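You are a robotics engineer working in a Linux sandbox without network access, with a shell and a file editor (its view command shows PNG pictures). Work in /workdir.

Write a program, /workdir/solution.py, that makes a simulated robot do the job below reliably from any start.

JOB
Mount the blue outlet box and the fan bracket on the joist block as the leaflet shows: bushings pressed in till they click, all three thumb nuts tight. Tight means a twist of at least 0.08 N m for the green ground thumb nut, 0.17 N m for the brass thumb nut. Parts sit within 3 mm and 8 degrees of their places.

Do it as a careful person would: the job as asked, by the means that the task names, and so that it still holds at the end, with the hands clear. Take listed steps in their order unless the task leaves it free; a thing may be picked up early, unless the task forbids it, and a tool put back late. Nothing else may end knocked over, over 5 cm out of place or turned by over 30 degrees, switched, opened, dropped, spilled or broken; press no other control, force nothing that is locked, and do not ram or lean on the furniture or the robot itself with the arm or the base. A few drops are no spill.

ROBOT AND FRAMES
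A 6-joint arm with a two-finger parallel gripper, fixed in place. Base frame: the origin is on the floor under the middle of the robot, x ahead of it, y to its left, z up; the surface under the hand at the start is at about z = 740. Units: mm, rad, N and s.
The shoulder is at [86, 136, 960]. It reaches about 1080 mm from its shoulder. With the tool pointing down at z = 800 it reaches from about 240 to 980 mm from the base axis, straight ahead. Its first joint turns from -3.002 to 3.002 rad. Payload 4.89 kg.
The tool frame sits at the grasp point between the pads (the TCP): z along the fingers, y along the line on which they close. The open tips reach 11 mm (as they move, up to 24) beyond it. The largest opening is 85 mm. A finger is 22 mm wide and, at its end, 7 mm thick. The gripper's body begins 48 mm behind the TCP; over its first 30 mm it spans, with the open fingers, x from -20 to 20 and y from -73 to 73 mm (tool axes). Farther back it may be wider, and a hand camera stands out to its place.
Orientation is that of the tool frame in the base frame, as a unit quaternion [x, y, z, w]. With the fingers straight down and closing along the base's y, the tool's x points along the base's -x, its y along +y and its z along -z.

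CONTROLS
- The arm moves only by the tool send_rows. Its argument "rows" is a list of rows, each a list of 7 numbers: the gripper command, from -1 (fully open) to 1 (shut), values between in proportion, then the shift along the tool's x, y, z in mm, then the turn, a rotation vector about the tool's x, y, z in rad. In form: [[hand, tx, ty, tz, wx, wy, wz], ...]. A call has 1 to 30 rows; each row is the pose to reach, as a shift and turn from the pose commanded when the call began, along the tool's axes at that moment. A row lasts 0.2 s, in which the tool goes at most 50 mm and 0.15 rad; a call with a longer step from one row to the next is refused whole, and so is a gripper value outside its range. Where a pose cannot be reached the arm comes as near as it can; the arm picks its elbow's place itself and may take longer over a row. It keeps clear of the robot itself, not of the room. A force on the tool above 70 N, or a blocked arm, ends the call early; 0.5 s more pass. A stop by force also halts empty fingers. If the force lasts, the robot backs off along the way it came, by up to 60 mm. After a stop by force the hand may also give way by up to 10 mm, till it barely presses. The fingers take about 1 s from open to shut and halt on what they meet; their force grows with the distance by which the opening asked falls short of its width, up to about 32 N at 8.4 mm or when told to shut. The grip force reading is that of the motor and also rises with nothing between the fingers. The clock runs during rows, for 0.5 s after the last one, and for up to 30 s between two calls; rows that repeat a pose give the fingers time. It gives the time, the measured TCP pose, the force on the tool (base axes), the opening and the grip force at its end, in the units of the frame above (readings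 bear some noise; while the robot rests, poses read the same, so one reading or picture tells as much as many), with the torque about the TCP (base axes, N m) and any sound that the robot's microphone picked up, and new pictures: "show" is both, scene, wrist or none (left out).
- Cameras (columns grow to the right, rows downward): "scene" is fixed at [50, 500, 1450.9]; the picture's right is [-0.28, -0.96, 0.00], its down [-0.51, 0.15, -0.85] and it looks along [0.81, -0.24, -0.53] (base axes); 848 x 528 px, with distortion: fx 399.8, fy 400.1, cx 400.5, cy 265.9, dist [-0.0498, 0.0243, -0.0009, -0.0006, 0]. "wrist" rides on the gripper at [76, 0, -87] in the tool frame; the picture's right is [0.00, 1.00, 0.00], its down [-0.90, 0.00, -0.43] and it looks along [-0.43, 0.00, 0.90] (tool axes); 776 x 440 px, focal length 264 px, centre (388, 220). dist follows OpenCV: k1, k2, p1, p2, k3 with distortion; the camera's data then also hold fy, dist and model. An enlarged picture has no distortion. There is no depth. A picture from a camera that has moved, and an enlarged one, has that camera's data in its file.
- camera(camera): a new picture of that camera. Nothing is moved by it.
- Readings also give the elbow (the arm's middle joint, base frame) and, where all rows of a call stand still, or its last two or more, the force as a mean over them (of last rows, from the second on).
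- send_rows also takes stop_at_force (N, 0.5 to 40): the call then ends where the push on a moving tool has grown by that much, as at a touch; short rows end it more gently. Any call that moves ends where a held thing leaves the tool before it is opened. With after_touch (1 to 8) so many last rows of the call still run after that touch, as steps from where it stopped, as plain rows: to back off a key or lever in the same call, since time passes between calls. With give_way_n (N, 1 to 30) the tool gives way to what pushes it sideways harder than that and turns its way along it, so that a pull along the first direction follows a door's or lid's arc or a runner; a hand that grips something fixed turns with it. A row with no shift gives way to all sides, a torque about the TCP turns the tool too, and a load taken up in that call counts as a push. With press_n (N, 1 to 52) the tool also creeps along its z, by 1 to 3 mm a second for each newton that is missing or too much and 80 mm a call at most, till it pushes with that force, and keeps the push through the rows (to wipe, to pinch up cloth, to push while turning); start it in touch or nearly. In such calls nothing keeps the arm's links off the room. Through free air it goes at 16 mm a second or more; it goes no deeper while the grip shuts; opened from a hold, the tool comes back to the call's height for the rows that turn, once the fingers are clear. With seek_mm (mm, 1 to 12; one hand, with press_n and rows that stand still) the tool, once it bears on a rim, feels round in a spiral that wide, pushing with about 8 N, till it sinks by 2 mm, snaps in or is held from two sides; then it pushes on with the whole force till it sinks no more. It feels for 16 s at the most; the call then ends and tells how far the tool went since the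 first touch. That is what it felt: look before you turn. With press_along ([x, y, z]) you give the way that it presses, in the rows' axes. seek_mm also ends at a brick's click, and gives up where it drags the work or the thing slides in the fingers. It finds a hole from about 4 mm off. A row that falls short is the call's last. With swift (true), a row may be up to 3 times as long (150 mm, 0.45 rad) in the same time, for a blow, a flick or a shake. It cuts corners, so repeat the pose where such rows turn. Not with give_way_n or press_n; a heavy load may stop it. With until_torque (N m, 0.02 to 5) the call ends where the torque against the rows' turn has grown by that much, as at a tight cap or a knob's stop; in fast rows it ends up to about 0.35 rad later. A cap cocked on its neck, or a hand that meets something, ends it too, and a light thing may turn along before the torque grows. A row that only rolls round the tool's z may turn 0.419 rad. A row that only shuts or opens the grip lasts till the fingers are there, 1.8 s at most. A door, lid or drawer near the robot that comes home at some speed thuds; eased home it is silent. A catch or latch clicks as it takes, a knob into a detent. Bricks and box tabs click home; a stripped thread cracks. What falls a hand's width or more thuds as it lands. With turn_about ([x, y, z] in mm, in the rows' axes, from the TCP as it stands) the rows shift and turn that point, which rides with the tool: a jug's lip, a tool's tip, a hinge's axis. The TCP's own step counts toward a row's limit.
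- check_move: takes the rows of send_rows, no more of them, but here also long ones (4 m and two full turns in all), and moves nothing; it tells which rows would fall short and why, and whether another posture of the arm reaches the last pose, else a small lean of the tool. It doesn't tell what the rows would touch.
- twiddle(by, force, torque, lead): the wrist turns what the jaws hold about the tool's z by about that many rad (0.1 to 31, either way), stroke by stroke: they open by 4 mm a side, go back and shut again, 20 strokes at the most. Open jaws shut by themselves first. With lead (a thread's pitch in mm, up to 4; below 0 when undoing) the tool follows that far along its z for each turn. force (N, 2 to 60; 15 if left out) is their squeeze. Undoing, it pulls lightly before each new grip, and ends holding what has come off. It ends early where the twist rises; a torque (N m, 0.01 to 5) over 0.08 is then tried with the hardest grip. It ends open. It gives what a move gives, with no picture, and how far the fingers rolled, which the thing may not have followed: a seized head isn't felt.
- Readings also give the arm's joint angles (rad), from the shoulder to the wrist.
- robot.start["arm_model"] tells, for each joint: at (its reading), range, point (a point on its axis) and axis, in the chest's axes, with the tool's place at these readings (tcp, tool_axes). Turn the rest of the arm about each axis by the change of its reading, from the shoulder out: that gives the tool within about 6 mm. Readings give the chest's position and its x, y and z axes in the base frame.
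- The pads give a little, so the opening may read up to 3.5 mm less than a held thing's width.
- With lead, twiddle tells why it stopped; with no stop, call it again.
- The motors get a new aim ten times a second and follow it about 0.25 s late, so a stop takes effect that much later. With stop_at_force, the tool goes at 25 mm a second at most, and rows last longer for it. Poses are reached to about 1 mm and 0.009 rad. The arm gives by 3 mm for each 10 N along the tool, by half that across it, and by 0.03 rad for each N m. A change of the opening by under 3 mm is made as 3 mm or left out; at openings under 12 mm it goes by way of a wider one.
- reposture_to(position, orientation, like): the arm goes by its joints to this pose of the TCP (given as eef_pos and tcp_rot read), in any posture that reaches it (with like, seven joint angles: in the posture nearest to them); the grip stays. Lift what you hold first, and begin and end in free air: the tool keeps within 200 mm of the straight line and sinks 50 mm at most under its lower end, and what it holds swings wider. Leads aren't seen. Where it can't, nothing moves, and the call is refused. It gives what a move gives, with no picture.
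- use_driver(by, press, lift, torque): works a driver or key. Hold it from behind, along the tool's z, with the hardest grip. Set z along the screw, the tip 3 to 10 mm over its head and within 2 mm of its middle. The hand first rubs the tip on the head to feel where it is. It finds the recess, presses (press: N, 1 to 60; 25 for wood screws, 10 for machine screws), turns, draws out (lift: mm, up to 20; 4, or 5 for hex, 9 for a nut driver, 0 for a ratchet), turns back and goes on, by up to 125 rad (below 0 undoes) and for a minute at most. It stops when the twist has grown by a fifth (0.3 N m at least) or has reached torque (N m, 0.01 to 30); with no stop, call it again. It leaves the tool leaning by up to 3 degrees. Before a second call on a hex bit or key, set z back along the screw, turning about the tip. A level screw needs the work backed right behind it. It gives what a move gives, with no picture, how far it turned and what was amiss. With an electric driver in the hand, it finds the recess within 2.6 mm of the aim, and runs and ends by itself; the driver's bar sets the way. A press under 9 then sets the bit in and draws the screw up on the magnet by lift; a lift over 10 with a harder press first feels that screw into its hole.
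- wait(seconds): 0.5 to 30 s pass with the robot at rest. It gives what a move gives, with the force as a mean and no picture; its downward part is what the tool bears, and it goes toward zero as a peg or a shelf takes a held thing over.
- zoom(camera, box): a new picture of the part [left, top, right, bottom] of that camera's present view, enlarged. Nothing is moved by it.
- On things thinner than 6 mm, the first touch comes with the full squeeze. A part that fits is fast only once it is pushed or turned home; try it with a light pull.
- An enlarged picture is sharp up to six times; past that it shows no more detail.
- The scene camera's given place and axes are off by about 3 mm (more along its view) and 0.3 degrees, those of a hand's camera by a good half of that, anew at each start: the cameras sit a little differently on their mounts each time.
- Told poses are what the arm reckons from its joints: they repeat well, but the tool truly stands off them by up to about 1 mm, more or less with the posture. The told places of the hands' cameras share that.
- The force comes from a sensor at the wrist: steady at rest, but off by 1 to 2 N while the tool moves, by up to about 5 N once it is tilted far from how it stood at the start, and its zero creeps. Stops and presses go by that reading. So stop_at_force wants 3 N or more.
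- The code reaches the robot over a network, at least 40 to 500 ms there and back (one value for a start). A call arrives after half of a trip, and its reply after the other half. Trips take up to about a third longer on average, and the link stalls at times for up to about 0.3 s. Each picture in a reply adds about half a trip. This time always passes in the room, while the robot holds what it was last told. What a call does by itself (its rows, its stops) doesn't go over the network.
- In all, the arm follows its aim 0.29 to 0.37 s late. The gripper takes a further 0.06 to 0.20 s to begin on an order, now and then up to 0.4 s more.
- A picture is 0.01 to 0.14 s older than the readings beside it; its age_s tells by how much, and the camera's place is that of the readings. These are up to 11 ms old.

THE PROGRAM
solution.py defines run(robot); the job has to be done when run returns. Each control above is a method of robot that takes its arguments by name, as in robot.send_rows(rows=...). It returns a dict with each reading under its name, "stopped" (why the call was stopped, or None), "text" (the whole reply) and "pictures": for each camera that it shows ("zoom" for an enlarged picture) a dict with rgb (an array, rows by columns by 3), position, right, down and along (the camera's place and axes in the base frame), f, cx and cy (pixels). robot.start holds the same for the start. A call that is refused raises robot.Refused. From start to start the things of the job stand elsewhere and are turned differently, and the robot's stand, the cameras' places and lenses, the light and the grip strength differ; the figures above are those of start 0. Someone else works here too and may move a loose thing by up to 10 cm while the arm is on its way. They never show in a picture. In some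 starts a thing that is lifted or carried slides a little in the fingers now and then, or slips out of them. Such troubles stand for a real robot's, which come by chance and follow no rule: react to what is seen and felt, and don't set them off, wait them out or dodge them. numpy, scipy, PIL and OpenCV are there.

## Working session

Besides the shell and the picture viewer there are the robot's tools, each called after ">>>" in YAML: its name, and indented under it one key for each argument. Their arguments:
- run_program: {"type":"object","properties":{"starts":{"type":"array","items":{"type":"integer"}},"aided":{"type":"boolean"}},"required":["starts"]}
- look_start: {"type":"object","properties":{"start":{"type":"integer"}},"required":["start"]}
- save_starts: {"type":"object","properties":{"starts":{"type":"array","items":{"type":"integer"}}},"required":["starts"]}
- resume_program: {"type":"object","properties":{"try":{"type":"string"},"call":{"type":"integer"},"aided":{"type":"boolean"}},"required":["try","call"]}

Start 0 reads:
time_s: 0.0
eef_pos: [559.8, 42.5, 1099.8]
tcp_rot: [0.0, 1.0, 0.0, 0.002]
force: [0.0, 0.0, 0.0]
torque: [0.0, 0.0, 0.0]
opening: 85.1
finger_force: 0.0
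joint angles: [-0.187, -0.017, 0.0, 1.698, 1.684, 1.571, -0.187]
elbow: [54.0, 8.1, 1384.9]
chest position: [-0.0, 0.1, 960.0]
chest axes: [[1.0, 0.0, 0.0], [0.0, 1.0, 0.0], [0.0, 0.0, 1.0]]
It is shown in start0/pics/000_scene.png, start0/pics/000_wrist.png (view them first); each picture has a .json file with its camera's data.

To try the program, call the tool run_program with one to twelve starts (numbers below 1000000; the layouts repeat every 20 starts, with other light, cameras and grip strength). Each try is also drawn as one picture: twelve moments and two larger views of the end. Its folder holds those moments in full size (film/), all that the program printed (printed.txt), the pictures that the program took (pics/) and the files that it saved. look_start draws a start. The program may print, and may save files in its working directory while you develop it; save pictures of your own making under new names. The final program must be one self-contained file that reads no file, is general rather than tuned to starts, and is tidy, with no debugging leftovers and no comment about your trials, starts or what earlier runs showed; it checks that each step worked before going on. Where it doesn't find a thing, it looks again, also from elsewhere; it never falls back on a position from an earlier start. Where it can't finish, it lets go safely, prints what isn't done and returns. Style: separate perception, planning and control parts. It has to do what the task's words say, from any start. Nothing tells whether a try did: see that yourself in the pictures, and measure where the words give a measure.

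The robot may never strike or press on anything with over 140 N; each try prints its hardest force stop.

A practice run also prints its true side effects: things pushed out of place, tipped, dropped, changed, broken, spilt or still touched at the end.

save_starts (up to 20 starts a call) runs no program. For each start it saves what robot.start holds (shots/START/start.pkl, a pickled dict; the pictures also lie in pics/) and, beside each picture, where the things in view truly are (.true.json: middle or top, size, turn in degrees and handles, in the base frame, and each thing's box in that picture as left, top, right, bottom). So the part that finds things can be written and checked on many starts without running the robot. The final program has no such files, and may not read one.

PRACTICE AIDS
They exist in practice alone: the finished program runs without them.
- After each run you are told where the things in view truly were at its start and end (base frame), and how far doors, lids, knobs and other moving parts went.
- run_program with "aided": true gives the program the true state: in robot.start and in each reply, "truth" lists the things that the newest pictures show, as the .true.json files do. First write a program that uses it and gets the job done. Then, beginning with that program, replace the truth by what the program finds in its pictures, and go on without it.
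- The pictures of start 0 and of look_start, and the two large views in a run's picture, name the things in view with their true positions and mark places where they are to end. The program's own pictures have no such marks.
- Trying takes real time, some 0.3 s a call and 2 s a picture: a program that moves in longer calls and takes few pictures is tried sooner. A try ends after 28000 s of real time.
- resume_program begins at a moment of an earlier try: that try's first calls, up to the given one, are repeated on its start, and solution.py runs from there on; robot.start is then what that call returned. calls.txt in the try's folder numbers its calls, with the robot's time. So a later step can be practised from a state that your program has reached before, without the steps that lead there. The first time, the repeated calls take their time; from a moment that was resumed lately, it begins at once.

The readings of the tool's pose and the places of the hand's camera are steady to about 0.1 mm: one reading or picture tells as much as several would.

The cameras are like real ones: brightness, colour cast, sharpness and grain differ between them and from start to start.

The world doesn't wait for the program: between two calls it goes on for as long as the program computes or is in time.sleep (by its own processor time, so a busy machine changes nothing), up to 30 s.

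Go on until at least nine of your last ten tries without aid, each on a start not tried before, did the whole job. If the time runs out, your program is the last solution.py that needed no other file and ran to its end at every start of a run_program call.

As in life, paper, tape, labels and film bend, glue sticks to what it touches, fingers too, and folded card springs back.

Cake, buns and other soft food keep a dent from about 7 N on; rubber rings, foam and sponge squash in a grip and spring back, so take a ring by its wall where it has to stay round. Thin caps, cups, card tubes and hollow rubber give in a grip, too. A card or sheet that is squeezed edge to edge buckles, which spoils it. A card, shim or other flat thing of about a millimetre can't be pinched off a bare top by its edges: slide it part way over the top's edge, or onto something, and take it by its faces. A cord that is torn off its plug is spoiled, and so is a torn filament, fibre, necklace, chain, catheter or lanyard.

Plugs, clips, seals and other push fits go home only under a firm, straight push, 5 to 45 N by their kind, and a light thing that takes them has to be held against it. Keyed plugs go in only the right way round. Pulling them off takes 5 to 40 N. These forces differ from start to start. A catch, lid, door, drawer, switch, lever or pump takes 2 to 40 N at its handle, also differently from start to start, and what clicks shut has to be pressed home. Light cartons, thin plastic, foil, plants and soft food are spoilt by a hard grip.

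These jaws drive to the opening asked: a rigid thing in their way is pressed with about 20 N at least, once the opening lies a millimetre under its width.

```bash
cd /workdir; ls -laR . | head -50; cat start0/pics/*.json; nproc; free -g; python3 -c "import cv2, scipy, numpy; print(cv2.__version__, scipy.__version__, numpy.__version__)"
```

```text
.:
total 16
drwxr-xr-x  4 agent agent 4096 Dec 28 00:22 .
drwxr-xr-x 22 root  root  4096 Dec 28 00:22 ..
drwxr-xr-x  2 agent agent 4096 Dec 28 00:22 pics
drwxr-xr-x  3 agent agent 4096 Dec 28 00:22 start0

./pics:
total 8
drwxr-xr-x 2 agent agent 4096 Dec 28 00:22 .
drwxr-xr-x 4 agent agent 4096 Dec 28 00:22 ..

./start0:
total 12
drwxr-xr-x 3 agent agent 4096 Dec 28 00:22 .
drwxr-xr-x 4 agent agent 4096 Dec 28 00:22 ..
drwxr-xr-x 2 agent agent 4096 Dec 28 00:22 pics

./start0/pics:
total 1124
drwxr-xr-x 2 agent agent   4096 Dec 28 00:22 .
drwxr-xr-x 3 agent agent   4096 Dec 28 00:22 ..
-rw-r--r-- 1 agent agent    275 Jan  1  1970 000_scene.json
-rw-r--r-- 1 agent agent 683394 Jan  1  1970 000_scene.png
-rw-r--r-- 1 agent agent    194 Jan  1  1970 000_wrist.json
-rw-r--r-- 1 agent agent 450043 Jan  1  1970 000_wrist.png
{"position": [50.0, 500.0, 1450.9], "right": [-0.2816, -0.9595, 0.0], "down": [-0.5127, 0.1504, -0.8453], "along": [0.8111, -0.238, -0.5343], "f": 399.8, "cx": 400.5, "cy": 265.9, "fy": 400.1, "dist": [-0.0498, 0.0243, -0.0009, -0.0006, 0], "model": "radial", "age_s": 0.044}{"position": [483.6, 42.5, 1186.7], "right": [0.0002, 1.0, -0.0002], "down": [0.9022, -0.0001, 0.4314], "along": [0.4314, -0.0002, -0.9022], "f": 263.5, "cx": 388.0, "cy": 220.0, "age_s": 0.027}2
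               total        used        free      shared  buff/cache   available
Mem:               3           0           3           0           0           3
Swap:              0           0           0
4.12.0 1.16.1 2.3.5
```

View /workdir/start0/pics/000_scene.png

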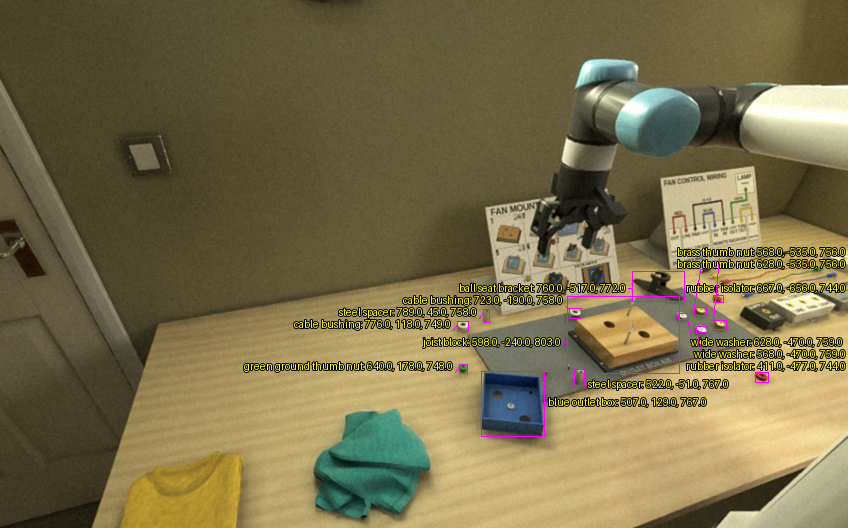

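View /workdir/start0/pics/000_wrist.png

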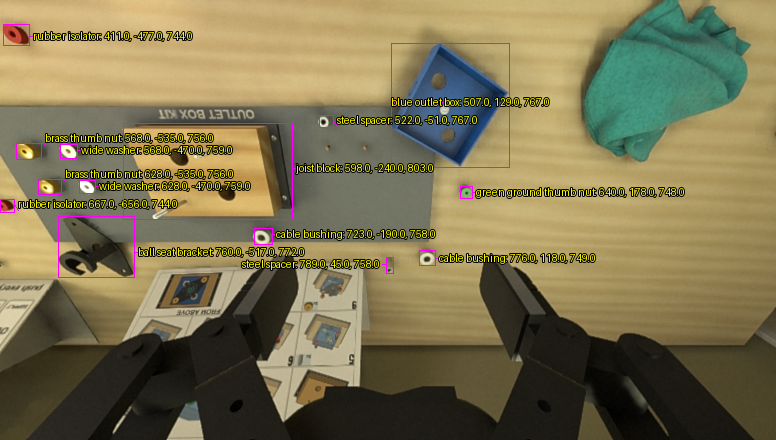

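>>> save_starts:
  starts: [0,1,2,3,4,5,6,7,8,9,10,11,12,13,14,15,16,17,18,19]

```text
shots/0: start.pkl, pics/000_scene.true.json, pics/000_wrist.true.json
shots/1: start.pkl, pics/000_scene.true.json, pics/000_wrist.true.json
shots/2: start.pkl, pics/000_scene.true.json, pics/000_wrist.true.json
shots/3: start.pkl, pics/000_scene.true.json, pics/000_wrist.true.json
shots/4: start.pkl, pics/000_scene.true.json, pics/000_wrist.true.json
shots/5: start.pkl, pics/000_scene.true.json, pics/000_wrist.true.json
shots/6: start.pkl, pics/000_scene.true.json, pics/000_wrist.true.json
shots/7: start.pkl, pics/000_scene.true.json, pics/000_wrist.true.json
shots/8: start.pkl, pics/000_scene.true.json, pics/000_wrist.true.json
shots/9: start.pkl, pics/000_scene.true.json, pics/000_wrist.true.json
shots/10: start.pkl, pics/000_scene.true.json, pics/000_wrist.true.json
shots/11: start.pkl, pics/000_scene.true.json, pics/000_wrist.true.json
shots/12: start.pkl, pics/000_scene.true.json, pics/000_wrist.true.json
shots/13: start.pkl, pics/000_scene.true.json, pics/000_wrist.true.json
shots/14: start.pkl, pics/000_scene.true.json, pics/000_wrist.true.json
shots/15: start.pkl, pics/000_scene.true.json, pics/000_wrist.true.json
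shots/16: start.pkl, pics/000_scene.true.json, pics/000_wrist.true.json
shots/17: start.pkl, pics/000_scene.true.json, pics/000_wrist.true.json
shots/18: start.pkl, pics/000_scene.true.json, pics/000_wrist.true.json
shots/19: start.pkl, pics/000_scene.true.json, pics/000_wrist.true.json
```

```bash
cd /workdir; ls shots/0 shots/0/pics; cat shots/0/pics/000_scene.true.json; echo; python3 -c "
import pickle
d=pickle.load(open('shots/0/start.pkl','rb'))
for k,v in d.items():
    if k=='pictures':
        for c,p in v.items(): print(c,{a:(b if a!='rgb' else b.shape) for a,b in p.items()})
    else: print(k,':',v)
"
```

```text
shots/0:
pics
start.pkl

shots/0/pics:
000_scene.json
000_scene.png
000_scene.true.json
000_wrist.json
000_wrist.png
000_wrist.true.json
{"time_s": 0.0, "things": [{"name": "blue outlet box", "centre": [507.0, 129.0, 767.0], "size": [119.0, 119.0, 38.0], "yaw": 61.0, "tilt": 6, "foot_top_z": [740.0, 794.0], "box": [481, 371, 544, 436]}, {"name": "steel spacer", "centre": [789.0, 45.0, 758.0], "size": [14.0, 13.0, 36.0], "yaw": 123.0, "tilt": 0, "foot_top_z": [740.0, 776.0], "box": [483, 309, 489, 322]}, {"name": "rubber isolator", "centre": [667.0, -656.0, 744.0], "size": [22.0, 21.0, 9.0], "yaw": -35.0, "tilt": 0, "foot_top_z": [740.0, 749.0], "box": [713, 295, 723, 302]}, {"name": "wide washer", "centre": [628.0, -470.0, 759.0], "size": [22.0, 21.0, 2.0], "yaw": -90.0, "tilt": 0, "foot_top_z": [758.0, 760.0], "box": [678, 313, 687, 319]}, {"name": "steel spacer", "centre": [522.0, -51.0, 767.0], "size": [14.0, 13.0, 36.0], "yaw": -66.0, "tilt": 0, "foot_top_z": [749.0, 785.0], "box": [574, 369, 584, 385]}, {"name": "rubber isolator", "centre": [411.0, -477.0, 744.0], "size": [22.0, 21.0, 9.0], "yaw": 60.0, "tilt": 0, "foot_top_z": [740.0, 749.0], "box":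 [755, 372, 768, 382]}, {"name": "wide washer", "centre": [568.0, -470.0, 759.0], "size": [22.0, 21.0, 2.0], "yaw": -90.0, "tilt": 0, "foot_top_z": [758.0, 760.0], "box": [696, 326, 707, 332]}, {"name": "ball seat bracket", "centre": [760.0, -517.0, 772.0], "size": [146.0, 70.0, 50.0], "yaw": 15.0, "tilt": 6, "foot_top_z": [739.0, 805.0], "box": [632, 271, 684, 301]}, {"name": "green ground thumb nut", "centre": [640.0, 178.0, 748.0], "size": [20.0, 19.0, 15.0], "yaw": 108.0, "tilt": 0, "foot_top_z": [740.0, 755.0], "box": [459, 364, 467, 373]}, {"name": "cable bushing", "centre": [723.0, -190.0, 758.0], "size": [28.0, 28.0, 18.0], "yaw": 106.0, "tilt": 0, "foot_top_z": [749.0, 767.0], "box": [569, 308, 581, 318]}, {"name": "brass thumb nut", "centre": [628.0, -535.0, 756.0], "size": [24.0, 23.0, 15.0], "yaw": 90.0, "tilt": 0, "foot_top_z": [749.0, 764.0], "box": [694, 307, 706, 315]}, {"name": "cable bushing", "centre": [776.0, 118.0, 749.0], "size": [28.0, 28.0, 18.0], "yaw": 58.0, "tilt": 0, "foot_top_z": [740.0, 758.0], "box": [457, 321, 468, 331]}, {"name": "brass thumb nut", "centre": [568.0, -535.0, 756.0], "size": [24.0, 23.0, 15.0], "yaw": 90.0, "tilt": 0, "foot_top_z": [749.0, 764.0], "box": [713, 320, 726, 329]}, {"name": "joist block", "centre": [598.0, -240.0, 803.0], "size": [220.0, 144.0, 108.0], "yaw": -90.0, "tilt": 0, "foot_top_z": [749.0, 857.0], "box": [567, 296, 679, 373]}]}
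stopped : None
text : time_s: 0.0
eef_pos: [559.8, 42.5, 1099.8]
tcp_rot: [0.0, 1.0, 0.0, 0.002]
force: [0.0, 0.0, 0.0]
torque: [0.0, 0.0, 0.0]
opening: 85.1
finger_force: 0.0
joint angles: [-0.187, -0.017, 0.0, 1.698, 1.684, 1.571, -0.187]
elbow: [54.0, 8.1, 1384.9]
chest position: [-0.0, 0.1, 960.0]
chest axes: [[1.0, 0.0, 0.0], [0.0, 1.0, 0.0], [0.0, 0.0, 1.0]]
time_s : 0.0
eef_pos : [559.8, 42.5, 1099.8]
tcp_rot : [0.0, 1.0, 0.0, 0.002]
force : [0.0, 0.0, 0.0]
torque : [0.0, 0.0, 0.0]
opening : 85.1
finger_force : 0.0
joint angles : [-0.187, -0.017, 0.0, 1.698, 1.684, 1.571, -0.187]
elbow : [54.0, 8.1, 1384.9]
chest position : [-0.0, 0.1, 960.0]
chest axes : [[1.0, 0.0, 0.0], [0.0, 1.0, 0.0], [0.0, 0.0, 1.0]]
scene {'position': array([  50. ,  500. , 1450.9]), 'right': array([-0.2816, -0.9595,  0.    ]), 'down': array([-0.5127,  0.1504, -0.8453]), 'along': array([ 0.8111, -0.238 , -0.5343]), 'f': 399.8, 'cx': 400.5, 'cy': 265.9, 'fy': 400.1, 'dist': array([-0.0498,  0.0243, -0.0009, -0.0006,  0.    ]), 'model': 'radial', 'age_s': 0.044, 'rgb': (528, 848, 3)}
wrist {'position': array([ 483.6,   42.5, 1186.7]), 'right': array([ 2.e-04,  1.e+00, -2.e-04]), 'down': array([ 9.022e-01, -1.000e-04,  4.314e-01]), 'along': array([ 4.314e-01, -2.000e-04, -9.022e-01]), 'f': 263.5, 'cx': 388.0, 'cy': 220.0, 'age_s': 0.027, 'rgb': (440, 776, 3)}
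arm_model : {'at': [-0.18605, -0.01693, 0.0, 1.69838, 1.68477, 1.57062, -0.18623], 'range': [[-2.96706, 2.96706], [-1.65806, 1.95477], [0.0, 0.0], [0.03491, 2.86234], [-1.15192, 4.76475], [-2.96706, 2.96706], [-3.05433, 3.05433]], 'point': [[60.0, 0.0, 0.0], [85.5, 135.6, 0.0], [85.5, 135.6, 0.0], [54.2, 8.2, 424.9], [437.1, -63.9, 381.6], [460.6, 60.9, 381.6], [559.2, 42.4, 282.0]], 'axis': [[0.0, 0.0, 1.0], [0.185, 0.9827, 0.0], [0.0, 0.0, 0.0], [0.185, 0.9827, 0.0], [-0.185, -0.9827, 0.0], [-0.9827, 0.185, -0.0033], [0.0033, -0.0005, -1.0]], 'slides': [False, False, False, False, False, False, False], 'tcp': [559.7, 42.3, 139.9], 'tool_axes': [[-1.0, -0.0001, -0.0033], [-0.0001, 1.0, -0.0005], [0.0033, -0.0005, -1.0]]}
```

```bash
cd /workdir; python3 -c "
import pickle, json
for s in range(20):
    d=pickle.load(open(f'shots/{s}/start.pkl','rb'))
    print('==',s,d['eef_pos'],d['tcp_rot'],d['chest position'],d['joint angles'],d['pictures']['scene']['position'],d['pictures']['wrist']['f'])
    th={}
    for c in ('scene','wrist'):
        for t in json.load(open(f'shots/{s}/pics/000_{c}.true.json'))['things']:
            th[(t['name'],tuple(t['centre']))]=t
    for k in sorted(th):
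        t=th[k]; print('   ',t['name'],t['centre'],t['size'],t['yaw'],t['tilt'],t['foot_top_z'])
" | head -170
```

```text
== 0 [559.8, 42.5, 1099.8] [0.0, 1.0, 0.0, 0.002] [-0.0, 0.1, 960.0] [-0.187, -0.017, 0.0, 1.698, 1.684, 1.571, -0.187] [  50.   500.  1450.9] 263.5
    ball seat bracket [760.0, -517.0, 772.0] [146.0, 70.0, 50.0] 15.0 6 [739.0, 805.0]
    blue outlet box [507.0, 129.0, 767.0] [119.0, 119.0, 38.0] 61.0 6 [740.0, 794.0]
    brass thumb nut [568.0, -535.0, 756.0] [24.0, 23.0, 15.0] 90.0 0 [749.0, 764.0]
    brass thumb nut [628.0, -535.0, 756.0] [24.0, 23.0, 15.0] 90.0 0 [749.0, 764.0]
    cable bushing [723.0, -190.0, 758.0] [28.0, 28.0, 18.0] 106.0 0 [749.0, 767.0]
    cable bushing [776.0, 118.0, 749.0] [28.0, 28.0, 18.0] 58.0 0 [740.0, 758.0]
    green ground thumb nut [640.0, 178.0, 748.0] [20.0, 19.0, 15.0] 108.0 0 [740.0, 755.0]
    joist block [598.0, -240.0, 803.0] [220.0, 144.0, 108.0] -90.0 0 [749.0, 857.0]
    rubber isolator [411.0, -477.0, 744.0] [22.0, 21.0, 9.0] 60.0 0 [740.0, 749.0]
    rubber isolator [667.0, -656.0, 744.0] [22.0, 21.0, 9.0] -35.0 0 [740.0, 749.0]
    steel spacer [522.0, -51.0, 767.0] [14.0, 13.0, 36.0] -66.0 0 [749.0, 785.0]
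    steel spacer [789.0, 45.0, 758.0] [14.0, 13.0, 36.0] 123.0 0 [740.0, 776.0]
    wide washer [568.0, -470.0, 759.0] [22.0, 21.0, 2.0] -90.0 0 [758.0, 760.0]
    wide washer [628.0, -470.0, 759.0] [22.0, 21.0, 2.0] -90.0 0 [758.0, 760.0]
== 1 [625.3, 37.2, 1083.0] [0.0, 1.0, 0.0, 0.001] [0.1, 0.0, 960.1] [-0.173, 0.147, 0.0, 1.566, 1.712, 1.571, -0.173] [ 400.   650.  1450.9] 263.5
    ball seat bracket [721.0, -540.0, 771.0] [146.0, 70.0, 50.0] 154.0 5 [739.0, 804.0]
    blue outlet box [618.0, -28.0, 768.0] [119.0, 119.0, 38.0] -90.0 0 [749.0, 787.0]
    brass thumb nut [518.0, -535.0, 756.0] [24.0, 23.0, 15.0] 90.0 0 [749.0, 764.0]
    brass thumb nut [578.0, -535.0, 756.0] [24.0, 23.0, 15.0] 90.0 0 [749.0, 764.0]
    cable bushing [455.0, 171.0, 749.0] [28.0, 28.0, 18.0] 130.0 0 [740.0, 758.0]
    cable bushing [551.0, 85.0, 758.0] [28.0, 28.0, 18.0] -162.0 0 [749.0, 767.0]
    green ground thumb nut [481.0, -22.0, 756.0] [20.0, 19.0, 15.0] 121.0 0 [749.0, 764.0]
    grey kit board [573.0, -240.0, 751.0] [720.0, 240.0, 23.0] -90.0 0 [740.0, 763.0]
    joist block [548.0, -240.0, 803.0] [220.0, 144.0, 108.0] -90.0 0 [749.0, 857.0]
    outlet box leaflet [820.0, -241.0, 873.0] [420.0, 193.0, 265.0] -92.0 0 [740.0, 1005.0]
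    rubber isolator [646.0, -155.0, 753.0] [22.0, 21.0, 9.0] 169.0 0 [749.0, 758.0]
    rubber isolator [682.0, -324.0, 753.0] [22.0, 21.0, 9.0] 90.0 0 [749.0, 758.0]
    steel spacer [379.0, -321.0, 758.0] [14.0, 13.0, 36.0] 108.0 0 [740.0, 776.0]
    steel spacer [745.0, 32.0, 758.0] [14.0, 13.0, 36.0] 130.0 0 [740.0, 776.0]
    wide washer [518.0, -470.0, 759.0] [22.0, 21.0, 2.0] -90.0 0 [758.0, 760.0]
    wide washer [578.0, -470.0, 759.0] [22.0, 21.0, 2.0] -90.0 0 [758.0, 760.0]
== 2 [590.2, 79.0, 1086.8] [0.0, 1.0, -0.002, -0.001] [0.0, -0.0, 960.0] [-0.103, 0.075, 0.0, 1.637, 1.709, 1.574, -0.103] [ 220.   650.  1450.9] 263.5
    ball seat bracket [651.0, -425.0, 774.0] [146.0, 70.0, 50.0] -90.0 0 [749.0, 799.0]
    blue outlet box [618.0, 22.0, 768.0] [119.0, 119.0, 38.0] -90.0 0 [749.0, 787.0]
    brass thumb nut [518.0, -485.0, 756.0] [24.0, 23.0, 15.0] 90.0 0 [749.0, 764.0]
    brass thumb nut [578.0, -485.0, 756.0] [24.0, 23.0, 15.0] 90.0 0 [749.0, 764.0]
    cable bushing [604.0, 159.0, 758.0] [28.0, 28.0, 18.0] 171.0 0 [749.0, 767.0]
    cable bushing [697.0, 179.0, 752.0] [28.0, 28.0, 18.0] -38.0 37 [734.0, 770.0]
    green ground thumb nut [460.0, -46.0, 756.0] [20.0, 19.0, 15.0] -134.0 0 [749.0, 764.0]
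    grey kit board [573.0, -190.0, 751.0] [720.0, 240.0, 23.0] -90.0 0 [740.0, 763.0]
    joist block [548.0, -190.0, 803.0] [220.0, 144.0, 108.0] -90.0 0 [749.0, 857.0]
    outlet box leaflet [832.0, -165.0, 873.0] [420.0, 193.0, 265.0] -93.0 0 [740.0, 1005.0]
    rubber isolator [355.0, -257.0, 744.0] [22.0, 21.0, 9.0] 116.0 0 [740.0, 749.0]
    rubber isolator [622.0, -530.0, 753.0] [22.0, 21.0, 9.0] 88.0 0 [749.0, 758.0]
    steel spacer [547.0, -59.0, 767.0] [14.0, 13.0, 36.0] 158.0 0 [749.0, 785.0]
    steel spacer [726.0, 76.0, 758.0] [14.0, 13.0, 36.0] -45.0 0 [740.0, 776.0]
    wide washer [518.0, -420.0, 759.0] [22.0, 21.0, 2.0] -90.0 0 [758.0, 760.0]
    wide washer [578.0, -420.0, 759.0] [22.0, 21.0, 2.0] -90.0 0 [758.0, 760.0]
== 3 [275.5, -514.6, 1051.5] [-0.001, 1.0, 0.001, 0.0] [-0.1, -0.1, 959.7] [-1.417, 0.141, 0.0, 1.653, 1.794, 1.571, -1.417] [ 400.   500.  1290.9] 263.5
    ball seat bracket [681.0, -503.0, 774.0] [146.0, 70.0, 50.0] -60.0 0 [749.0, 799.0]
    blue outlet box [618.0, 22.0, 768.0] [119.0, 119.0, 38.0] -90.0 0 [749.0, 787.0]
    brass thumb nut [518.0, -485.0, 756.0] [24.0, 23.0, 15.0] 90.0 0 [749.0, 764.0]
    brass thumb nut [578.0, -485.0, 756.0] [24.0, 23.0, 15.0] 90.0 0 [749.0, 764.0]
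    cable bushing [494.0, 199.0, 749.0] [28.0, 28.0, 18.0] -100.0 0 [740.0, 758.0]
    cable bushing [755.0, 228.0, 749.0] [28.0, 28.0, 18.0] -64.0 0 [740.0, 758.0]
    green ground thumb nut [528.0, 11.0, 756.0] [20.0, 19.0, 15.0] -79.0 0 [749.0, 764.0]
    rubber isolator [391.0, -362.0, 744.0] [22.0, 21.0, 9.0] -149.0 0 [740.0, 749.0]
    rubber isolator [534.0, -375.0, 753.0] [22.0, 21.0, 9.0] -43.0 0 [749.0, 758.0]
    steel spacer [464.0, -51.0, 767.0] [14.0, 13.0, 36.0] 177.0 0 [749.0, 785.0]
    steel spacer [544.0, 221.0, 758.0] [14.0, 13.0, 36.0] -51.0 0 [740.0, 776.0]
    wide washer [518.0, -420.0, 759.0] [22.0, 21.0, 2.0] -90.0 0 [758.0, 760.0]
    wide washer [578.0, -420.0, 759.0] [22.0, 21.0, 2.0] -90.0 0 [758.0, 760.0]
== 4 [553.2, -183.6, 1066.0] [-0.001, 1.0, 0.0, 0.0] [-0.1, -0.1, 959.9] [-0.614, 0.058, 0.0, 1.709, 1.766, 1.571, -0.614] [ 220.  -500.  1290.9] 263.5
    ball seat bracket [701.0, -425.0, 774.0] [146.0, 70.0, 50.0] -90.0 0 [749.0, 799.0]
    blue outlet box [703.0, 64.0, 768.0] [119.0, 119.0, 38.0] 92.0 0 [749.0, 787.0]
    brass thumb nut [568.0, -485.0, 756.0] [24.0, 23.0, 15.0] 90.0 0 [749.0, 764.0]
    brass thumb nut [628.0, -485.0, 756.0] [24.0, 23.0, 15.0] 90.0 0 [749.0, 764.0]
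    cable bushing [533.0, 206.0, 749.0] [28.0, 28.0, 18.0] 27.0 0 [740.0, 758.0]
    cable bushing [764.0, 237.0, 749.0] [28.0, 28.0, 18.0] 119.0 0 [740.0, 758.0]
    green ground thumb nut [595.0, 187.0, 749.0] [20.0, 19.0, 15.0] 177.0 90 [736.0, 763.0]
    grey kit board [623.0, -190.0, 751.0] [720.0, 240.0, 23.0] -90.0 0 [740.0, 763.0]
    joist block [598.0, -190.0, 803.0] [220.0, 144.0, 108.0] -90.0 0 [749.0, 857.0]
    outlet box leaflet [907.0, -209.0, 873.0] [420.0, 193.0, 265.0] -93.0 0 [740.0, 1005.0]
    rubber isolator [702.0, -312.0, 753.0] [22.0, 21.0, 9.0] -36.0 0 [749.0, 758.0]
    rubber isolator [735.0, -95.0, 753.0] [22.0, 21.0, 9.0] -173.0 0 [749.0, 758.0]
    steel spacer [482.0, -269.0, 747.0] [14.0, 13.0, 36.0] -93.0 90 [738.0, 755.0]
    steel spacer [568.0, 106.0, 767.0] [14.0, 13.0, 36.0] -151.0 0 [749.0, 785.0]
    wide washer [568.0, -420.0, 759.0] [22.0, 21.0, 2.0] -90.0 0 [758.0, 760.0]
    wide washer [628.0, -420.0, 759.0] [22.0, 21.0, 2.0] -90.0 0 [758.0, 760.0]
== 5 [537.2, 158.5, 1031.7] [0.001, 1.0, 0.002, -0.001] [0.0, 0.1, 960.1] [0.049, 0.021, 0.0, 1.838, 1.857, 1.567, 0.051] [  50.   650.  1450.9] 263.5
    ball seat bracket [651.0, -425.0, 774.0] [146.0, 70.0, 50.0] -90.0 0 [749.0, 799.0]
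    blue outlet box [618.0, 22.0, 768.0] [119.0, 119.0, 38.0] -90.0 0 [749.0, 787.0]
    brass thumb nut [518.0, -485.0, 756.0] [24.0, 23.0, 15.0] 90.0 0 [749.0, 764.0]
    brass thumb nut [578.0, -485.0, 756.0] [24.0, 23.0, 15.0] 90.0 0 [749.0, 764.0]
    cable bushing [498.0, 63.0, 758.0] [28.0, 28.0, 18.0] -140.0 0 [749.0, 767.0]
    cable bushing [685.0, 130.0, 758.0] [28.0, 28.0, 18.0] 75.0 0 [749.0, 767.0]
    green ground thumb nut [360.0, 9.0, 748.0] [20.0, 19.0, 15.0] 138.0 0 [740.0, 755.0]
    joist block [548.0, -190.0, 803.0] [220.0, 144.0, 108.0] -90.0 0 [749.0, 857.0]
    rubber isolator [357.0, -365.0, 744.0] [22.0, 21.0, 9.0] 53.0 0 [740.0, 749.0]
    rubber isolator [494.0, -561.0, 750.0] [22.0, 21.0, 9.0] 2.0 90 [736.0, 765.0]
    steel spacer [583.0, 194.0, 747.0] [14.0, 13.0, 36.0] -179.0 90 [737.0, 756.0]
    steel spacer [673.0, 244.0, 758.0] [14.0, 13.0, 36.0] 132.0 0 [740.0, 776.0]Traceback (most recent call last):
  File "<string>", line 11, in <module>
    t=th[k]; print('   ',t['name'],t['centre'],t['size'],t['yaw'],t['tilt'],t['foot_top_z'])
                                               ~^^^^^^^^
KeyError: 'size'
```

```bash
cd /workdir; python3 -c "
import cv2, numpy as np
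for k in range(4):
    ims=[cv2.imread(f'shots/{s}/pics/000_scene.png') for s in range(k*6,min(20,k*6+6))]
    while len(ims)<6: ims.append(ims[0]*0)
    cv2.imwrite(f'pics/sc{k}.png',np.vstack([np.hstack(ims[i:i+2]) for i in (0,2,4)]))
"
```

```text
(no output)
```

View /workdir/pics/sc0.png

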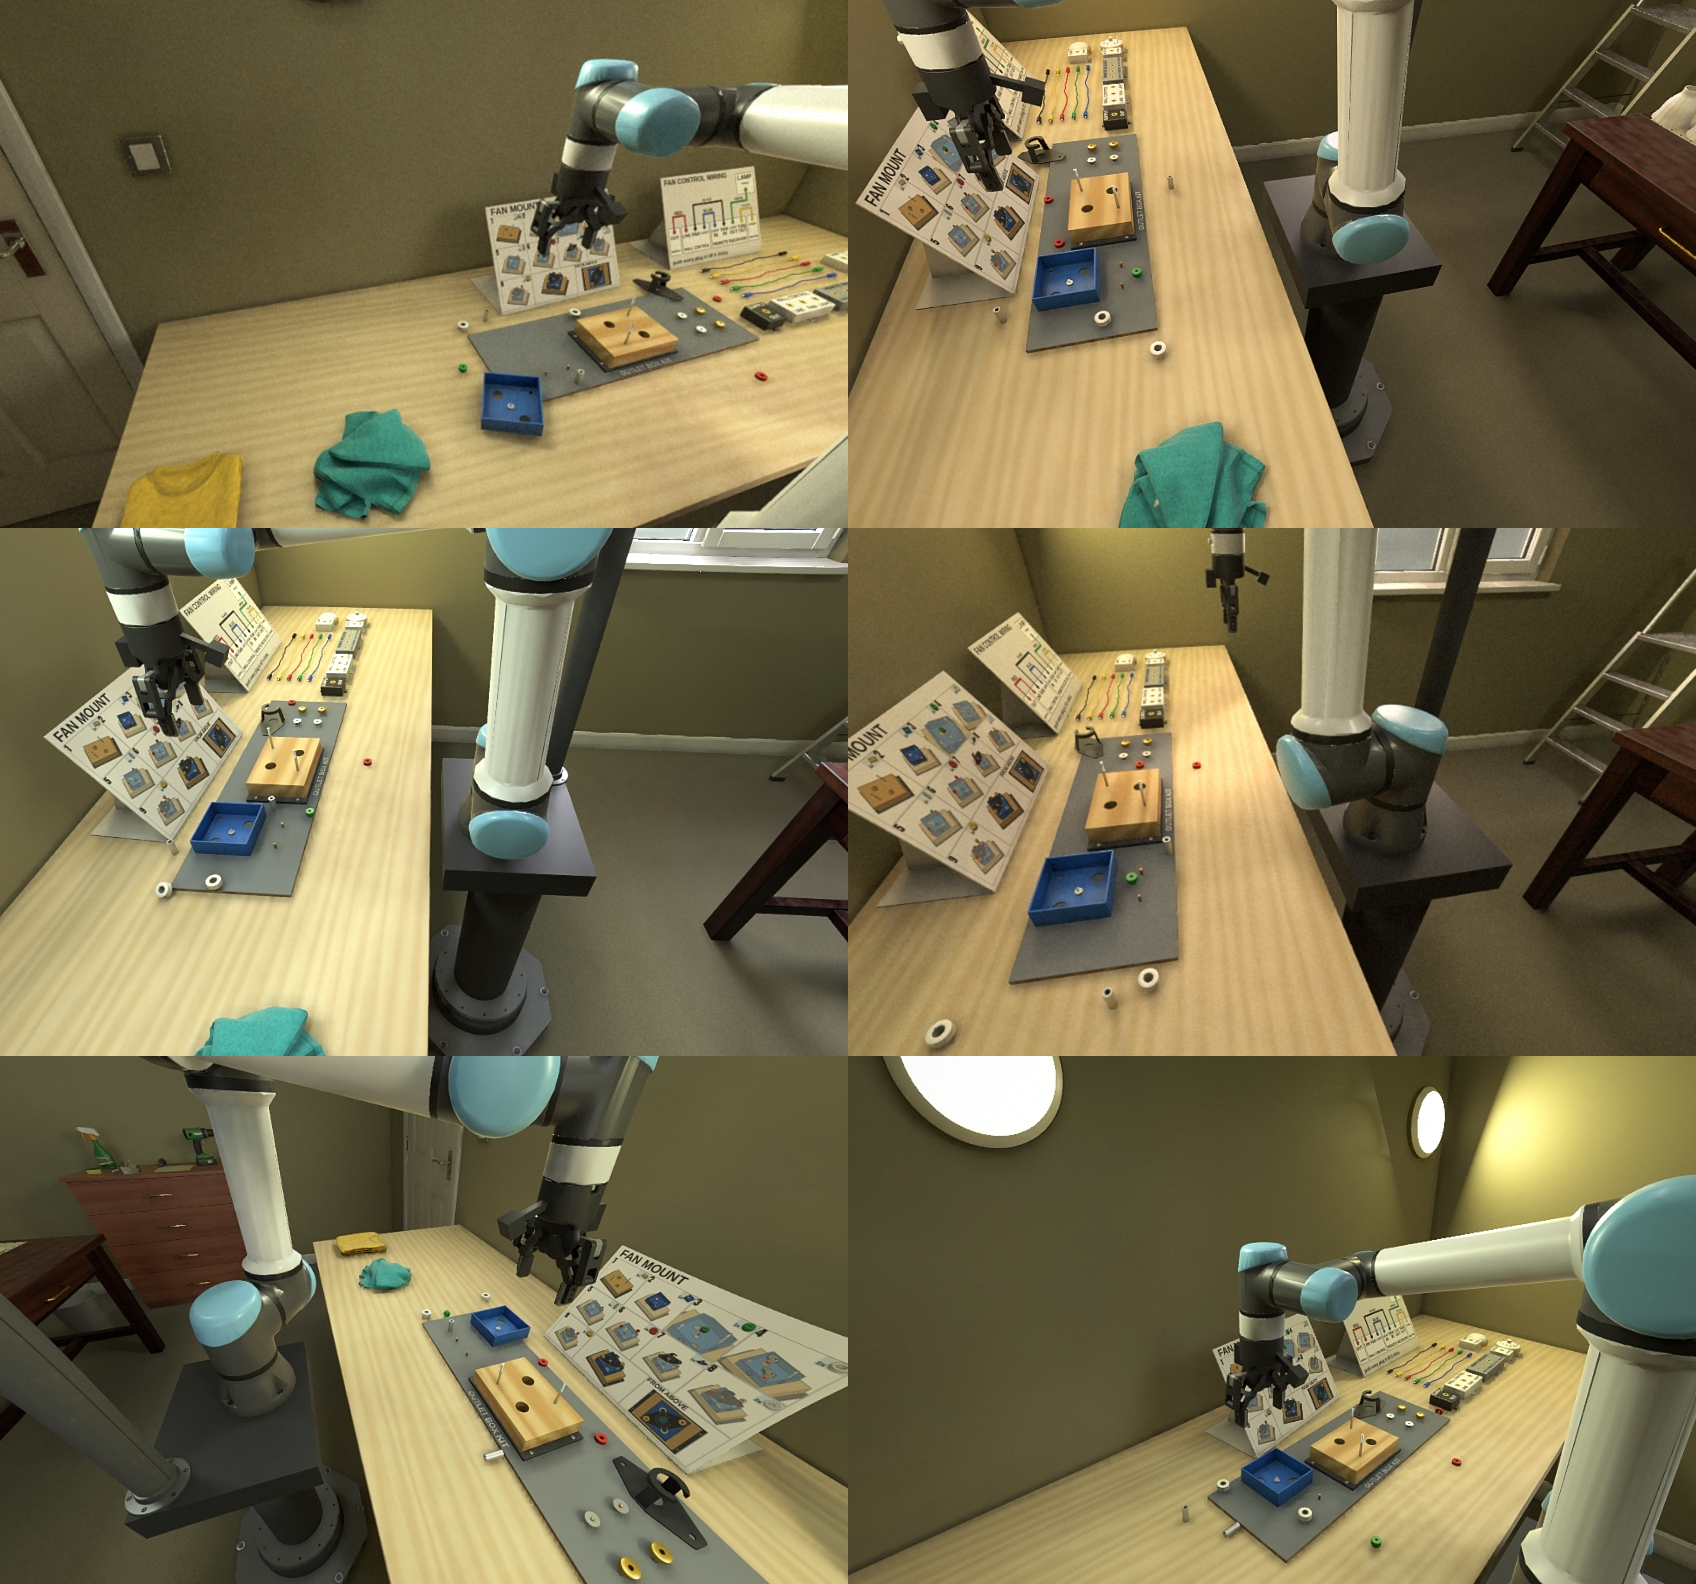

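```bash
cd /workdir; cat > tab.py <<'E'
import pickle, json
ab={'ball seat bracket':'BR','blue outlet box':'BOX','brass thumb nut':'bn','cable bushing':'bu','green ground thumb nut':'gn','grey kit board':'BOARD','joist block':'J','outlet box leaflet':'LEAF','rubber isolator':'iso','steel spacer':'sp','wide washer':'wa'}
for s in range(20):
    d=pickle.load(open(f'shots/{s}/start.pkl','rb'))
    print('==',s,d['eef_pos'],d['pictures']['scene']['position'])
    th={}
    for c in ('scene','wrist'):
        for t in json.load(open(f'shots/{s}/pics/000_{c}.true.json'))['things']:
            if 'size' not in t: print('  ??',t); continue
            th[(t['name'],tuple(t['centre']))]=t
    o=[]
    for k in sorted(th):
        t=th[k]; c=[int(x) for x in t['centre']]
        n=ab.get(t['name'],t['name'])
        if n in('bn','wa') and t['tilt']==0 and abs(t['yaw'])==90: o.append(n); continue
        o.append(f"{n}{c[0]},{c[1]},{c[2]}"+(f" y{int(t['yaw'])}" if n in('BR','BOX','J','LEAF') or t['tilt'] else '')+(f" T{t['tilt']}" if t['tilt'] else ''))
    print('   ',' | '.join(o))
E
python3 tab.py
```

```text
== 0 [559.8, 42.5, 1099.8] [  50.   500.  1450.9]
    BR760,-517,772 y15 T6 | BOX507,129,767 y61 T6 | bn | bn | bu723,-190,758 | bu776,118,749 | gn640,178,748 | J598,-240,803 y-90 | iso411,-477,744 | iso667,-656,744 | sp522,-51,767 | sp789,45,758 | wa | wa
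== 1 [625.3, 37.2, 1083.0] [ 400.   650.  1450.9]
    BR721,-540,771 y154 T5 | BOX618,-28,768 y-90 | bn | bn | bu455,171,749 | bu551,85,758 | gn481,-22,756 | BOARD573,-240,751 | J548,-240,803 y-90 | LEAF820,-241,873 y-92 | iso646,-155,753 | iso682,-324,753 | sp379,-321,758 | sp745,32,758 | wa | wa
== 2 [590.2, 79.0, 1086.8] [ 220.   650.  1450.9]
    BR651,-425,774 y-90 | BOX618,22,768 y-90 | bn | bn | bu604,159,758 | bu697,179,752 y-38 T37 | gn460,-46,756 | BOARD573,-190,751 | J548,-190,803 y-90 | LEAF832,-165,873 y-93 | iso355,-257,744 | iso622,-530,753 | sp547,-59,767 | sp726,76,758 | wa | wa
== 3 [275.5, -514.6, 1051.5] [ 400.   500.  1290.9]
    BR681,-503,774 y-60 | BOX618,22,768 y-90 | bn | bn | bu494,199,749 | bu755,228,749 | gn528,11,756 | iso391,-362,744 | iso534,-375,753 | sp464,-51,767 | sp544,221,758 | wa | wa
== 4 [553.2, -183.6, 1066.0] [ 220.  -500.  1290.9]
    BR701,-425,774 y-90 | BOX703,64,768 y92 | bn | bn | bu533,206,749 | bu764,237,749 | gn595,187,749 y177 T90 | BOARD623,-190,751 | J598,-190,803 y-90 | LEAF907,-209,873 y-93 | iso702,-312,753 | iso735,-95,753 | sp482,-269,747 y-93 T90 | sp568,106,767 | wa | wa
== 5 [537.2, 158.5, 1031.7] [  50.   650.  1450.9]
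  ?? {'name': 'teal t-shirt', 'centre': [430.0, 480.0, 762.0], 'corners': [[319.0, 462.0, 755.0], [433.0, 385.0, 756.0], [536.0, 511.0, 750.0], [374.0, 596.0, 745.0]], 'top_z': 805.0, 'own_corners': [[379.0, 457.0, 743.0], [434.0, 486.0, 742.0], [462.0, 418.0, 741.0], [386.0, 595.0, 741.0]], 'lies_open': 0.22, 'neck': [475.0, 515.0, 742.0]}
  ?? {'name': 'teal t-shirt', 'centre': [430.0, 480.0, 762.0], 'corners': [[319.0, 462.0, 755.0], [433.0, 385.0, 756.0], [536.0, 511.0, 750.0], [374.0, 596.0, 745.0]], 'top_z': 805.0, 'own_corners': [[379.0, 457.0, 743.0], [434.0, 486.0, 742.0], [462.0, 418.0, 741.0], [386.0, 595.0, 741.0]], 'lies_open': 0.22, 'neck': [475.0, 515.0, 742.0], 'box': [571, 0, 776, 155]}
    BR651,-425,774 y-90 | BOX618,22,768 y-90 | bn | bn | bu498,63,758 | bu685,130,758 | gn360,9,748 | J548,-190,803 y-90 | iso357,-365,744 | iso494,-561,750 y2 T90 | sp583,194,747 y-179 T90 | sp673,244,758 | wa | wa
== 6 [446.7, -302.6, 1005.9] [ 220.   650.  1290.9]
    BR751,-425,774 y-90 | BOX716,230,764 y-3 T4 | bn | bn | bu456,143,749 | bu539,79,754 y78 T90 | gn612,-25,756 | BOARD673,-190,751 | J648,-190,803 y-90 | iso547,-189,750 y179 T36 | iso715,-51,753 | sp763,-37,767 | sp926,99,758 | wa | wa
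== 7 [558.7, -48.9, 1083.8] [ 220.  -500.  1450.9]
    BR701,-537,773 y39 T8 | BOX585,181,764 y-29 T4 | bn | bn | bu485,-99,758 | bu632,64,758 | gn341,-33,748 | BOARD573,-240,751 | J548,-240,803 y-90 | LEAF833,-207,873 y-96 | iso401,-358,744 | iso486,-429,753 | sp454,-214,767 | sp721,125,758 | wa | wa
== 8 [235.3, -583.8, 1030.7] [ 400.  -500.  1450.9]
    BR668,-578,774 y77 | BOX618,-128,768 y-90 | bn | bn | bu519,-65,758 | bu556,104,749 | gn435,-216,748 | iso640,-739,744 | iso715,-263,744 | sp482,-492,767 | sp722,-145,758 | wa | wa
== 9 [543.1, -213.2, 1004.3] [ 220.  -500.  1290.9]
    BR326,-302,765 y-127 | BOX841,-174,768 y-135 | bn412,-462,756 | bn455,-504,756 | bu701,-98,758 | bu1007,16,749 | gn856,-283,748 | BOARD660,-292,751 | J642,-274,803 y-135 | LEAF826,-516,873 y-140 | iso380,-616,744 | iso460,-207,744 | sp580,-164,747 y48 T90 | sp1013,-71,758 | wa458,-416,759 | wa501,-458,759
== 10 [395.7, 176.1, 1103.4] [  50.   650.  1450.9]
    BR652,-538,774 y-98 | BOX643,1,768 y80 | bn | bn | bu594,161,758 | bu663,181,750 y168 T9 | gn653,-107,756 | iso353,-275,744 | iso706,-333,744 | sp455,-47,767 | sp660,118,767 | wa | wa
== 11 [351.4, 366.9, 1085.4] [  50.   500.  1290.9]
    BR655,337,774 y-45 | BOX315,629,768 y-45 | bn603,200,756 | bn646,243,756 | bu178,684,758 | bu331,797,749 | gn177,559,756 | BOARD433,448,751 | J416,430,803 y-45 | iso470,594,749 y156 T27 | iso644,169,753 | sp143,601,767 | sp164,469,758 | wa557,246,759 | wa600,288,759
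== 12 [439.5, -165.2, 1083.7] [ 220.  -500.  1450.9]
    BR626,-659,772 y6 T13 | BOX618,-78,768 y-90 | bn | bn | bu470,60,758 | bu479,-97,758 | gn558,50,756 | BOARD573,-290,751 | J548,-290,803 y-90 | iso350,-604,744 | iso513,-626,753 | sp610,116,758 | sp661,-332,767 | wa | wa
== 13 [328.8, -278.5, 1012.2] [ 220.   500.  1290.9]
    BR715,-590,772 y-144 T6 | BOX632,-79,768 y-131 | bn | bn | bu373,-46,749 | bu508,37,758 | gn381,-114,748 | BOARD573,-290,751 | J548,-290,803 y-90 | iso418,-407,744 | iso478,-638,753 | sp502,-108,767 | sp768,-50,758 | wa | wa
== 14 [580.2, 116.7, 1083.3] [  50.   500.  1450.9]
    BR685,-512,774 y171 | BOX624,-16,768 y-175 | bn | bn | bu471,80,758 | bu679,116,758 | gn560,99,756 | iso440,-264,744 | iso460,-479,753 | sp437,-204,758 | sp506,182,758 | wa | wa
== 15 [367.6, -397.7, 1071.4] [ 400.   500.  1290.9]
    BR725,-424,771 y169 T5 | BOX785,181,759 y147 | bn | bn | bu436,212,754 y90 T90 | bu560,100,758 | gn619,26,756 | J548,-140,803 y-90 | iso481,-334,753 | iso698,-258,751 y124 T42 | sp436,-124,758 | sp663,18,767 | wa | wa
== 16 [207.9, -443.8, 1077.0] [ 400.   650.  1450.9]
    BR693,-539,774 y9 | BOX618,-28,768 y-90 | bn | bn | bu650,157,749 | bu788,71,749 | gn682,61,756 | iso480,-467,753 | iso661,-288,753 | sp461,49,767 | sp469,-67,767 | wa | wa
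== 17 [330.0, -326.7, 1030.7] [ 400.   650.  1290.9]
    BR522,-614,772 y-10 T11 | BOX618,-28,768 y-90 | bn | bn | bu435,-29,754 y90 T90 | bu712,212,749 | gn509,162,748 | BOARD573,-240,751 | J548,-240,803 y-90 | iso698,-343,751 y5 T43 | iso700,-555,750 y-37 T34 | sp536,-82,767 | sp832,9,758 | wa | wa
== 18 [557.4, -221.2, 1031.5] [ 220.   500.  1450.9]
    BR701,-525,774 y-90 | BOX686,-29,768 y99 | bn | bn | bu518,-51,758 | bu664,103,749 | gn812,-26,748 | BOARD623,-290,751 | J598,-290,803 y-90 | LEAF902,-285,873 y-92 | iso526,-662,750 y-177 T90 | iso582,-471,753 | sp581,-7,767 | sp798,51,758 | wa | wa
== 19 [624.4, 51.6, 1094.2] [ 400.   650.  1450.9]
    BR730,-606,774 y107 | BOX748,63,768 y61 T6 | bn | bn | bu573,-84,758 | bu594,-32,758 | gn554,-129,756 | iso456,-441,744 | iso756,-485,744 | sp435,-39,758 | sp570,150,758 | wa | wa
```

```bash
cd /workdir; cat > solution.py <<'E'
import numpy as np, cv2, pickle
from scipy.spatial.transform import Rotation as Rot

class Arm:
    def __init__(s, robot):
        s.r=robot; s.last=robot.start
        s.p=np.array(robot.start['eef_pos']); s.R=Rot.from_quat(robot.start['tcp_rot']).as_matrix(); s.g=-1
    def go(s,p,R,g=None,**kw):
        if g is not None: s.g=g
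        d=s.R.T@(np.array(p,float)-s.p); w=Rot.from_matrix(s.R.T@R).as_rotvec()
        n=int(max(1,np.ceil(np.linalg.norm(d)/40),np.ceil(np.linalg.norm(w)/0.13)))
        rows=[[s.g,*(d*(i+1)/n),*(w*(i+1)/n)] for i in range(n)]
        rows+= [rows[-1]]*2
        s.last=s.r.send_rows(rows=[[float(x) for x in r] for r in rows],**kw)
        s.p=np.array(p,float); s.R=R
        print(p, s.last['text'])
        return s.last
def cam_pose(pos, look, up=(0,0,1)):
    a=np.array(look,float)-pos; a/=np.linalg.norm(a)
    r=np.cross(a,up); r/=np.linalg.norm(r); d=np.cross(a,r)
    C=np.array([[0,1,0],[-0.9022,0,-0.4314],[-0.4314,0,0.9022]]).T
    R=np.array([r,d,a]).T@C.T
    R=Rot.from_matrix(R).as_matrix()
    return np.array(pos)-R@np.array([76,0,-87]),R
def down(yaw):
    return Rot.from_euler('z',yaw,degrees=True).as_matrix()@np.diag([-1.,1,-1])
def run(robot):
    a=Arm(robot)
    p,R=cam_pose(np.array([600,-240,1080.]),[820,-241,880],up=(0,0,-1))
    a.go(p,R,show='wrist')
    for b in ([150,0,650,300],[150,130,650,440],[200,60,400,200],[380,60,580,200],[200,180,400,320],[380,180,580,320]):
        z=robot.zoom(camera='wrist',box=b)
        print({k:v for k,v in z['pictures']['zoom'].items() if k!='rgb'}, z['pictures']['zoom']['rgb'].shape, z['text'])
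E
```

```text
(no output)
```

>>> run_program:
  starts: [1]

```text
start 1: the program ran to its end; ended at 7 s after 7 calls; force stops 0; side effects: none; picture: runs/002_start1/film.png
truly, at the start (base frame, mm): blue outlet box middle [618.0, -28.0, 768.0], turned -90.0 degrees; steel spacer middle [379.0, -321.0, 758.0], turned 108.0 degrees; rubber isolator middle [682.0, -324.0, 753.0], turned 90.0 degrees; wide washer middle [578.0, -470.0, 759.0], turned -90.0 degrees; steel spacer middle [745.0, 32.0, 758.0], turned 130.0 degrees; rubber isolator middle [646.0, -155.0, 753.0], turned 169.0 degrees; wide washer middle [518.0, -470.0, 759.0], turned -90.0 degrees; ball seat bracket middle [721.0, -540.0, 771.0], turned 154.0 degrees; green ground thumb nut middle [481.0, -22.0, 756.0], turned 121.0 degrees; cable bushing middle [455.0, 171.0, 749.0], turned 130.0 degrees; brass thumb nut middle [578.0, -535.0, 756.0], turned 90.0 degrees; cable bushing middle [551.0, 85.0, 758.0], turned -162.0 degrees; brass thumb nut middle [518.0, -535.0, 756.0], turned 90.0 degrees; joist block middle [548.0, -240.0, 803.0], turned -90.0 degrees; outlet box leaflet middle [820.0, -241.0, 873.0], turned -92.0 degrees; grey kit board middle [573.0, -240.0, 751.0], turned -90.0 degrees
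truly, at the end (base frame, mm): blue outlet box middle [618.0, -28.0, 768.0], turned -90.0 degrees; steel spacer middle [379.0, -321.0, 758.0], turned 108.0 degrees; rubber isolator middle [682.0, -324.0, 753.0], turned 90.0 degrees; wide washer middle [578.0, -470.0, 759.0], turned -90.0 degrees; steel spacer middle [745.0, 32.0, 758.0], turned 130.0 degrees; rubber isolator middle [646.0, -155.0, 753.0], turned 169.0 degrees; wide washer middle [518.0, -470.0, 759.0], turned -90.0 degrees; ball seat bracket middle [721.0, -540.0, 771.0], turned 154.0 degrees; green ground thumb nut middle [481.0, -22.0, 756.0], turned 121.0 degrees; cable bushing middle [455.0, 171.0, 749.0], turned 130.0 degrees; brass thumb nut middle [578.0, -535.0, 756.0], turned 90.0 degrees; cable bushing middle [551.0, 85.0, 758.0], turned -162.0 degrees; brass thumb nut middle [518.0, -535.0, 756.0], turned 90.0 degrees; outlet box leaflet middle [820.0, -241.0, 873.0], turned -92.0 degrees; joist block middle [548.0, -240.0, 803.0], turned -90.0 degrees; grey kit board middle [573.0, -240.0, 751.0], turned -90.0 degrees
[ 703.21111966 -240.46914145 1028.113155  ] time_s: 2.9
eef_pos: [702.5, -240.4, 1027.9]
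tcp_rot: [0.002, 0.981, 0.0, 0.192]
force: [-1.4, 0.6, -0.2]
mean force: [-0.89, -0.11, 0.13]
torque: [-0.08, -0.19, -0.01]
opening: 85.2
finger_force: 0.0
joint angles: [-0.635, 0.304, 0.0, 1.644, 2.264, 1.346, -0.597]
elbow: [165.9, -70.0, 1365.9]
joints allow a turn about the tool's z of: [3.665, -2.443]
chest position: [0.1, 0.0, 960.1]
chest axes: [[1.0, 0.0, 0.0], [0.0, 1.0, 0.0], [0.0, 0.0, 1.0]]
{'position': array([ 600.1, -240.4, 1080.7]), 'right': array([0.0037, 1.    , 0.0019]), 'down': array([ 0.6741, -0.0039,  0.7386]), 'along': array([ 0.7386, -0.0015, -0.6741]), 'f': 386.5, 'cx': 370.4, 'cy': 322.7, 'age_s': 0.035} (440, 776, 3) 1.47 times; it has an f, cx and cy of its own
{'position': array([ 600.1, -240.4, 1080.7]), 'right': array([0.0037, 1.    , 0.0019]), 'down': array([ 0.6741, -0.0039,  0.7385]), 'along': array([ 0.7385, -0.0015, -0.6741]), 'f': 374.1, 'cx': 371.0, 'cy': 127.7, 'age_s': 0.048} (440, 776, 3) 1.42 times; it has an f, cx and cy of its own
{'position': array([ 600.1, -240.4, 1080.7]), 'right': array([0.0037, 1.    , 0.002 ]), 'down': array([ 0.6741, -0.0039,  0.7385]), 'along': array([ 0.7385, -0.0014, -0.6741]), 'f': 828.3, 'cx': 664.6, 'cy': 502.9, 'age_s': 0.021} (440, 776, 3) 3.14 times; it has an f, cx and cy of its own
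{'position': array([ 600. , -240.4, 1080.7]), 'right': array([0.0037, 1.    , 0.002 ]), 'down': array([ 0.6742, -0.0039,  0.7385]), 'along': array([ 0.7385, -0.0015, -0.6742]), 'f': 828.3, 'cx': 98.9, 'cy': 502.9, 'age_s': 0.044} (440, 776, 3) 3.14 times; it has an f, cx and cy of its own
{'position': array([ 600. , -240.4, 1080.7]), 'right': array([0.0037, 1.    , 0.002 ]), 'down': array([ 0.6742, -0.0039,  0.7385]), 'along': array([ 0.7385, -0.0015, -0.6742]), 'f': 828.3, 'cx': 664.6, 'cy': 125.7, 'age_s': 0.037} (440, 776, 3) 3.14 times; it has an f, cx and cy of its own
{'position': array([ 600.1, -240.4, 1080.7]), 'right': array([0.0037, 1.    , 0.002 ]), 'down': array([ 0.6742, -0.004 ,  0.7385]), 'along': array([ 0.7385, -0.0015, -0.6742]), 'f': 828.3, 'cx': 98.9, 'cy': 125.7, 'age_s': 0.03} (440, 776, 3) 3.14 times; it has an f, cx and cy of its own
```

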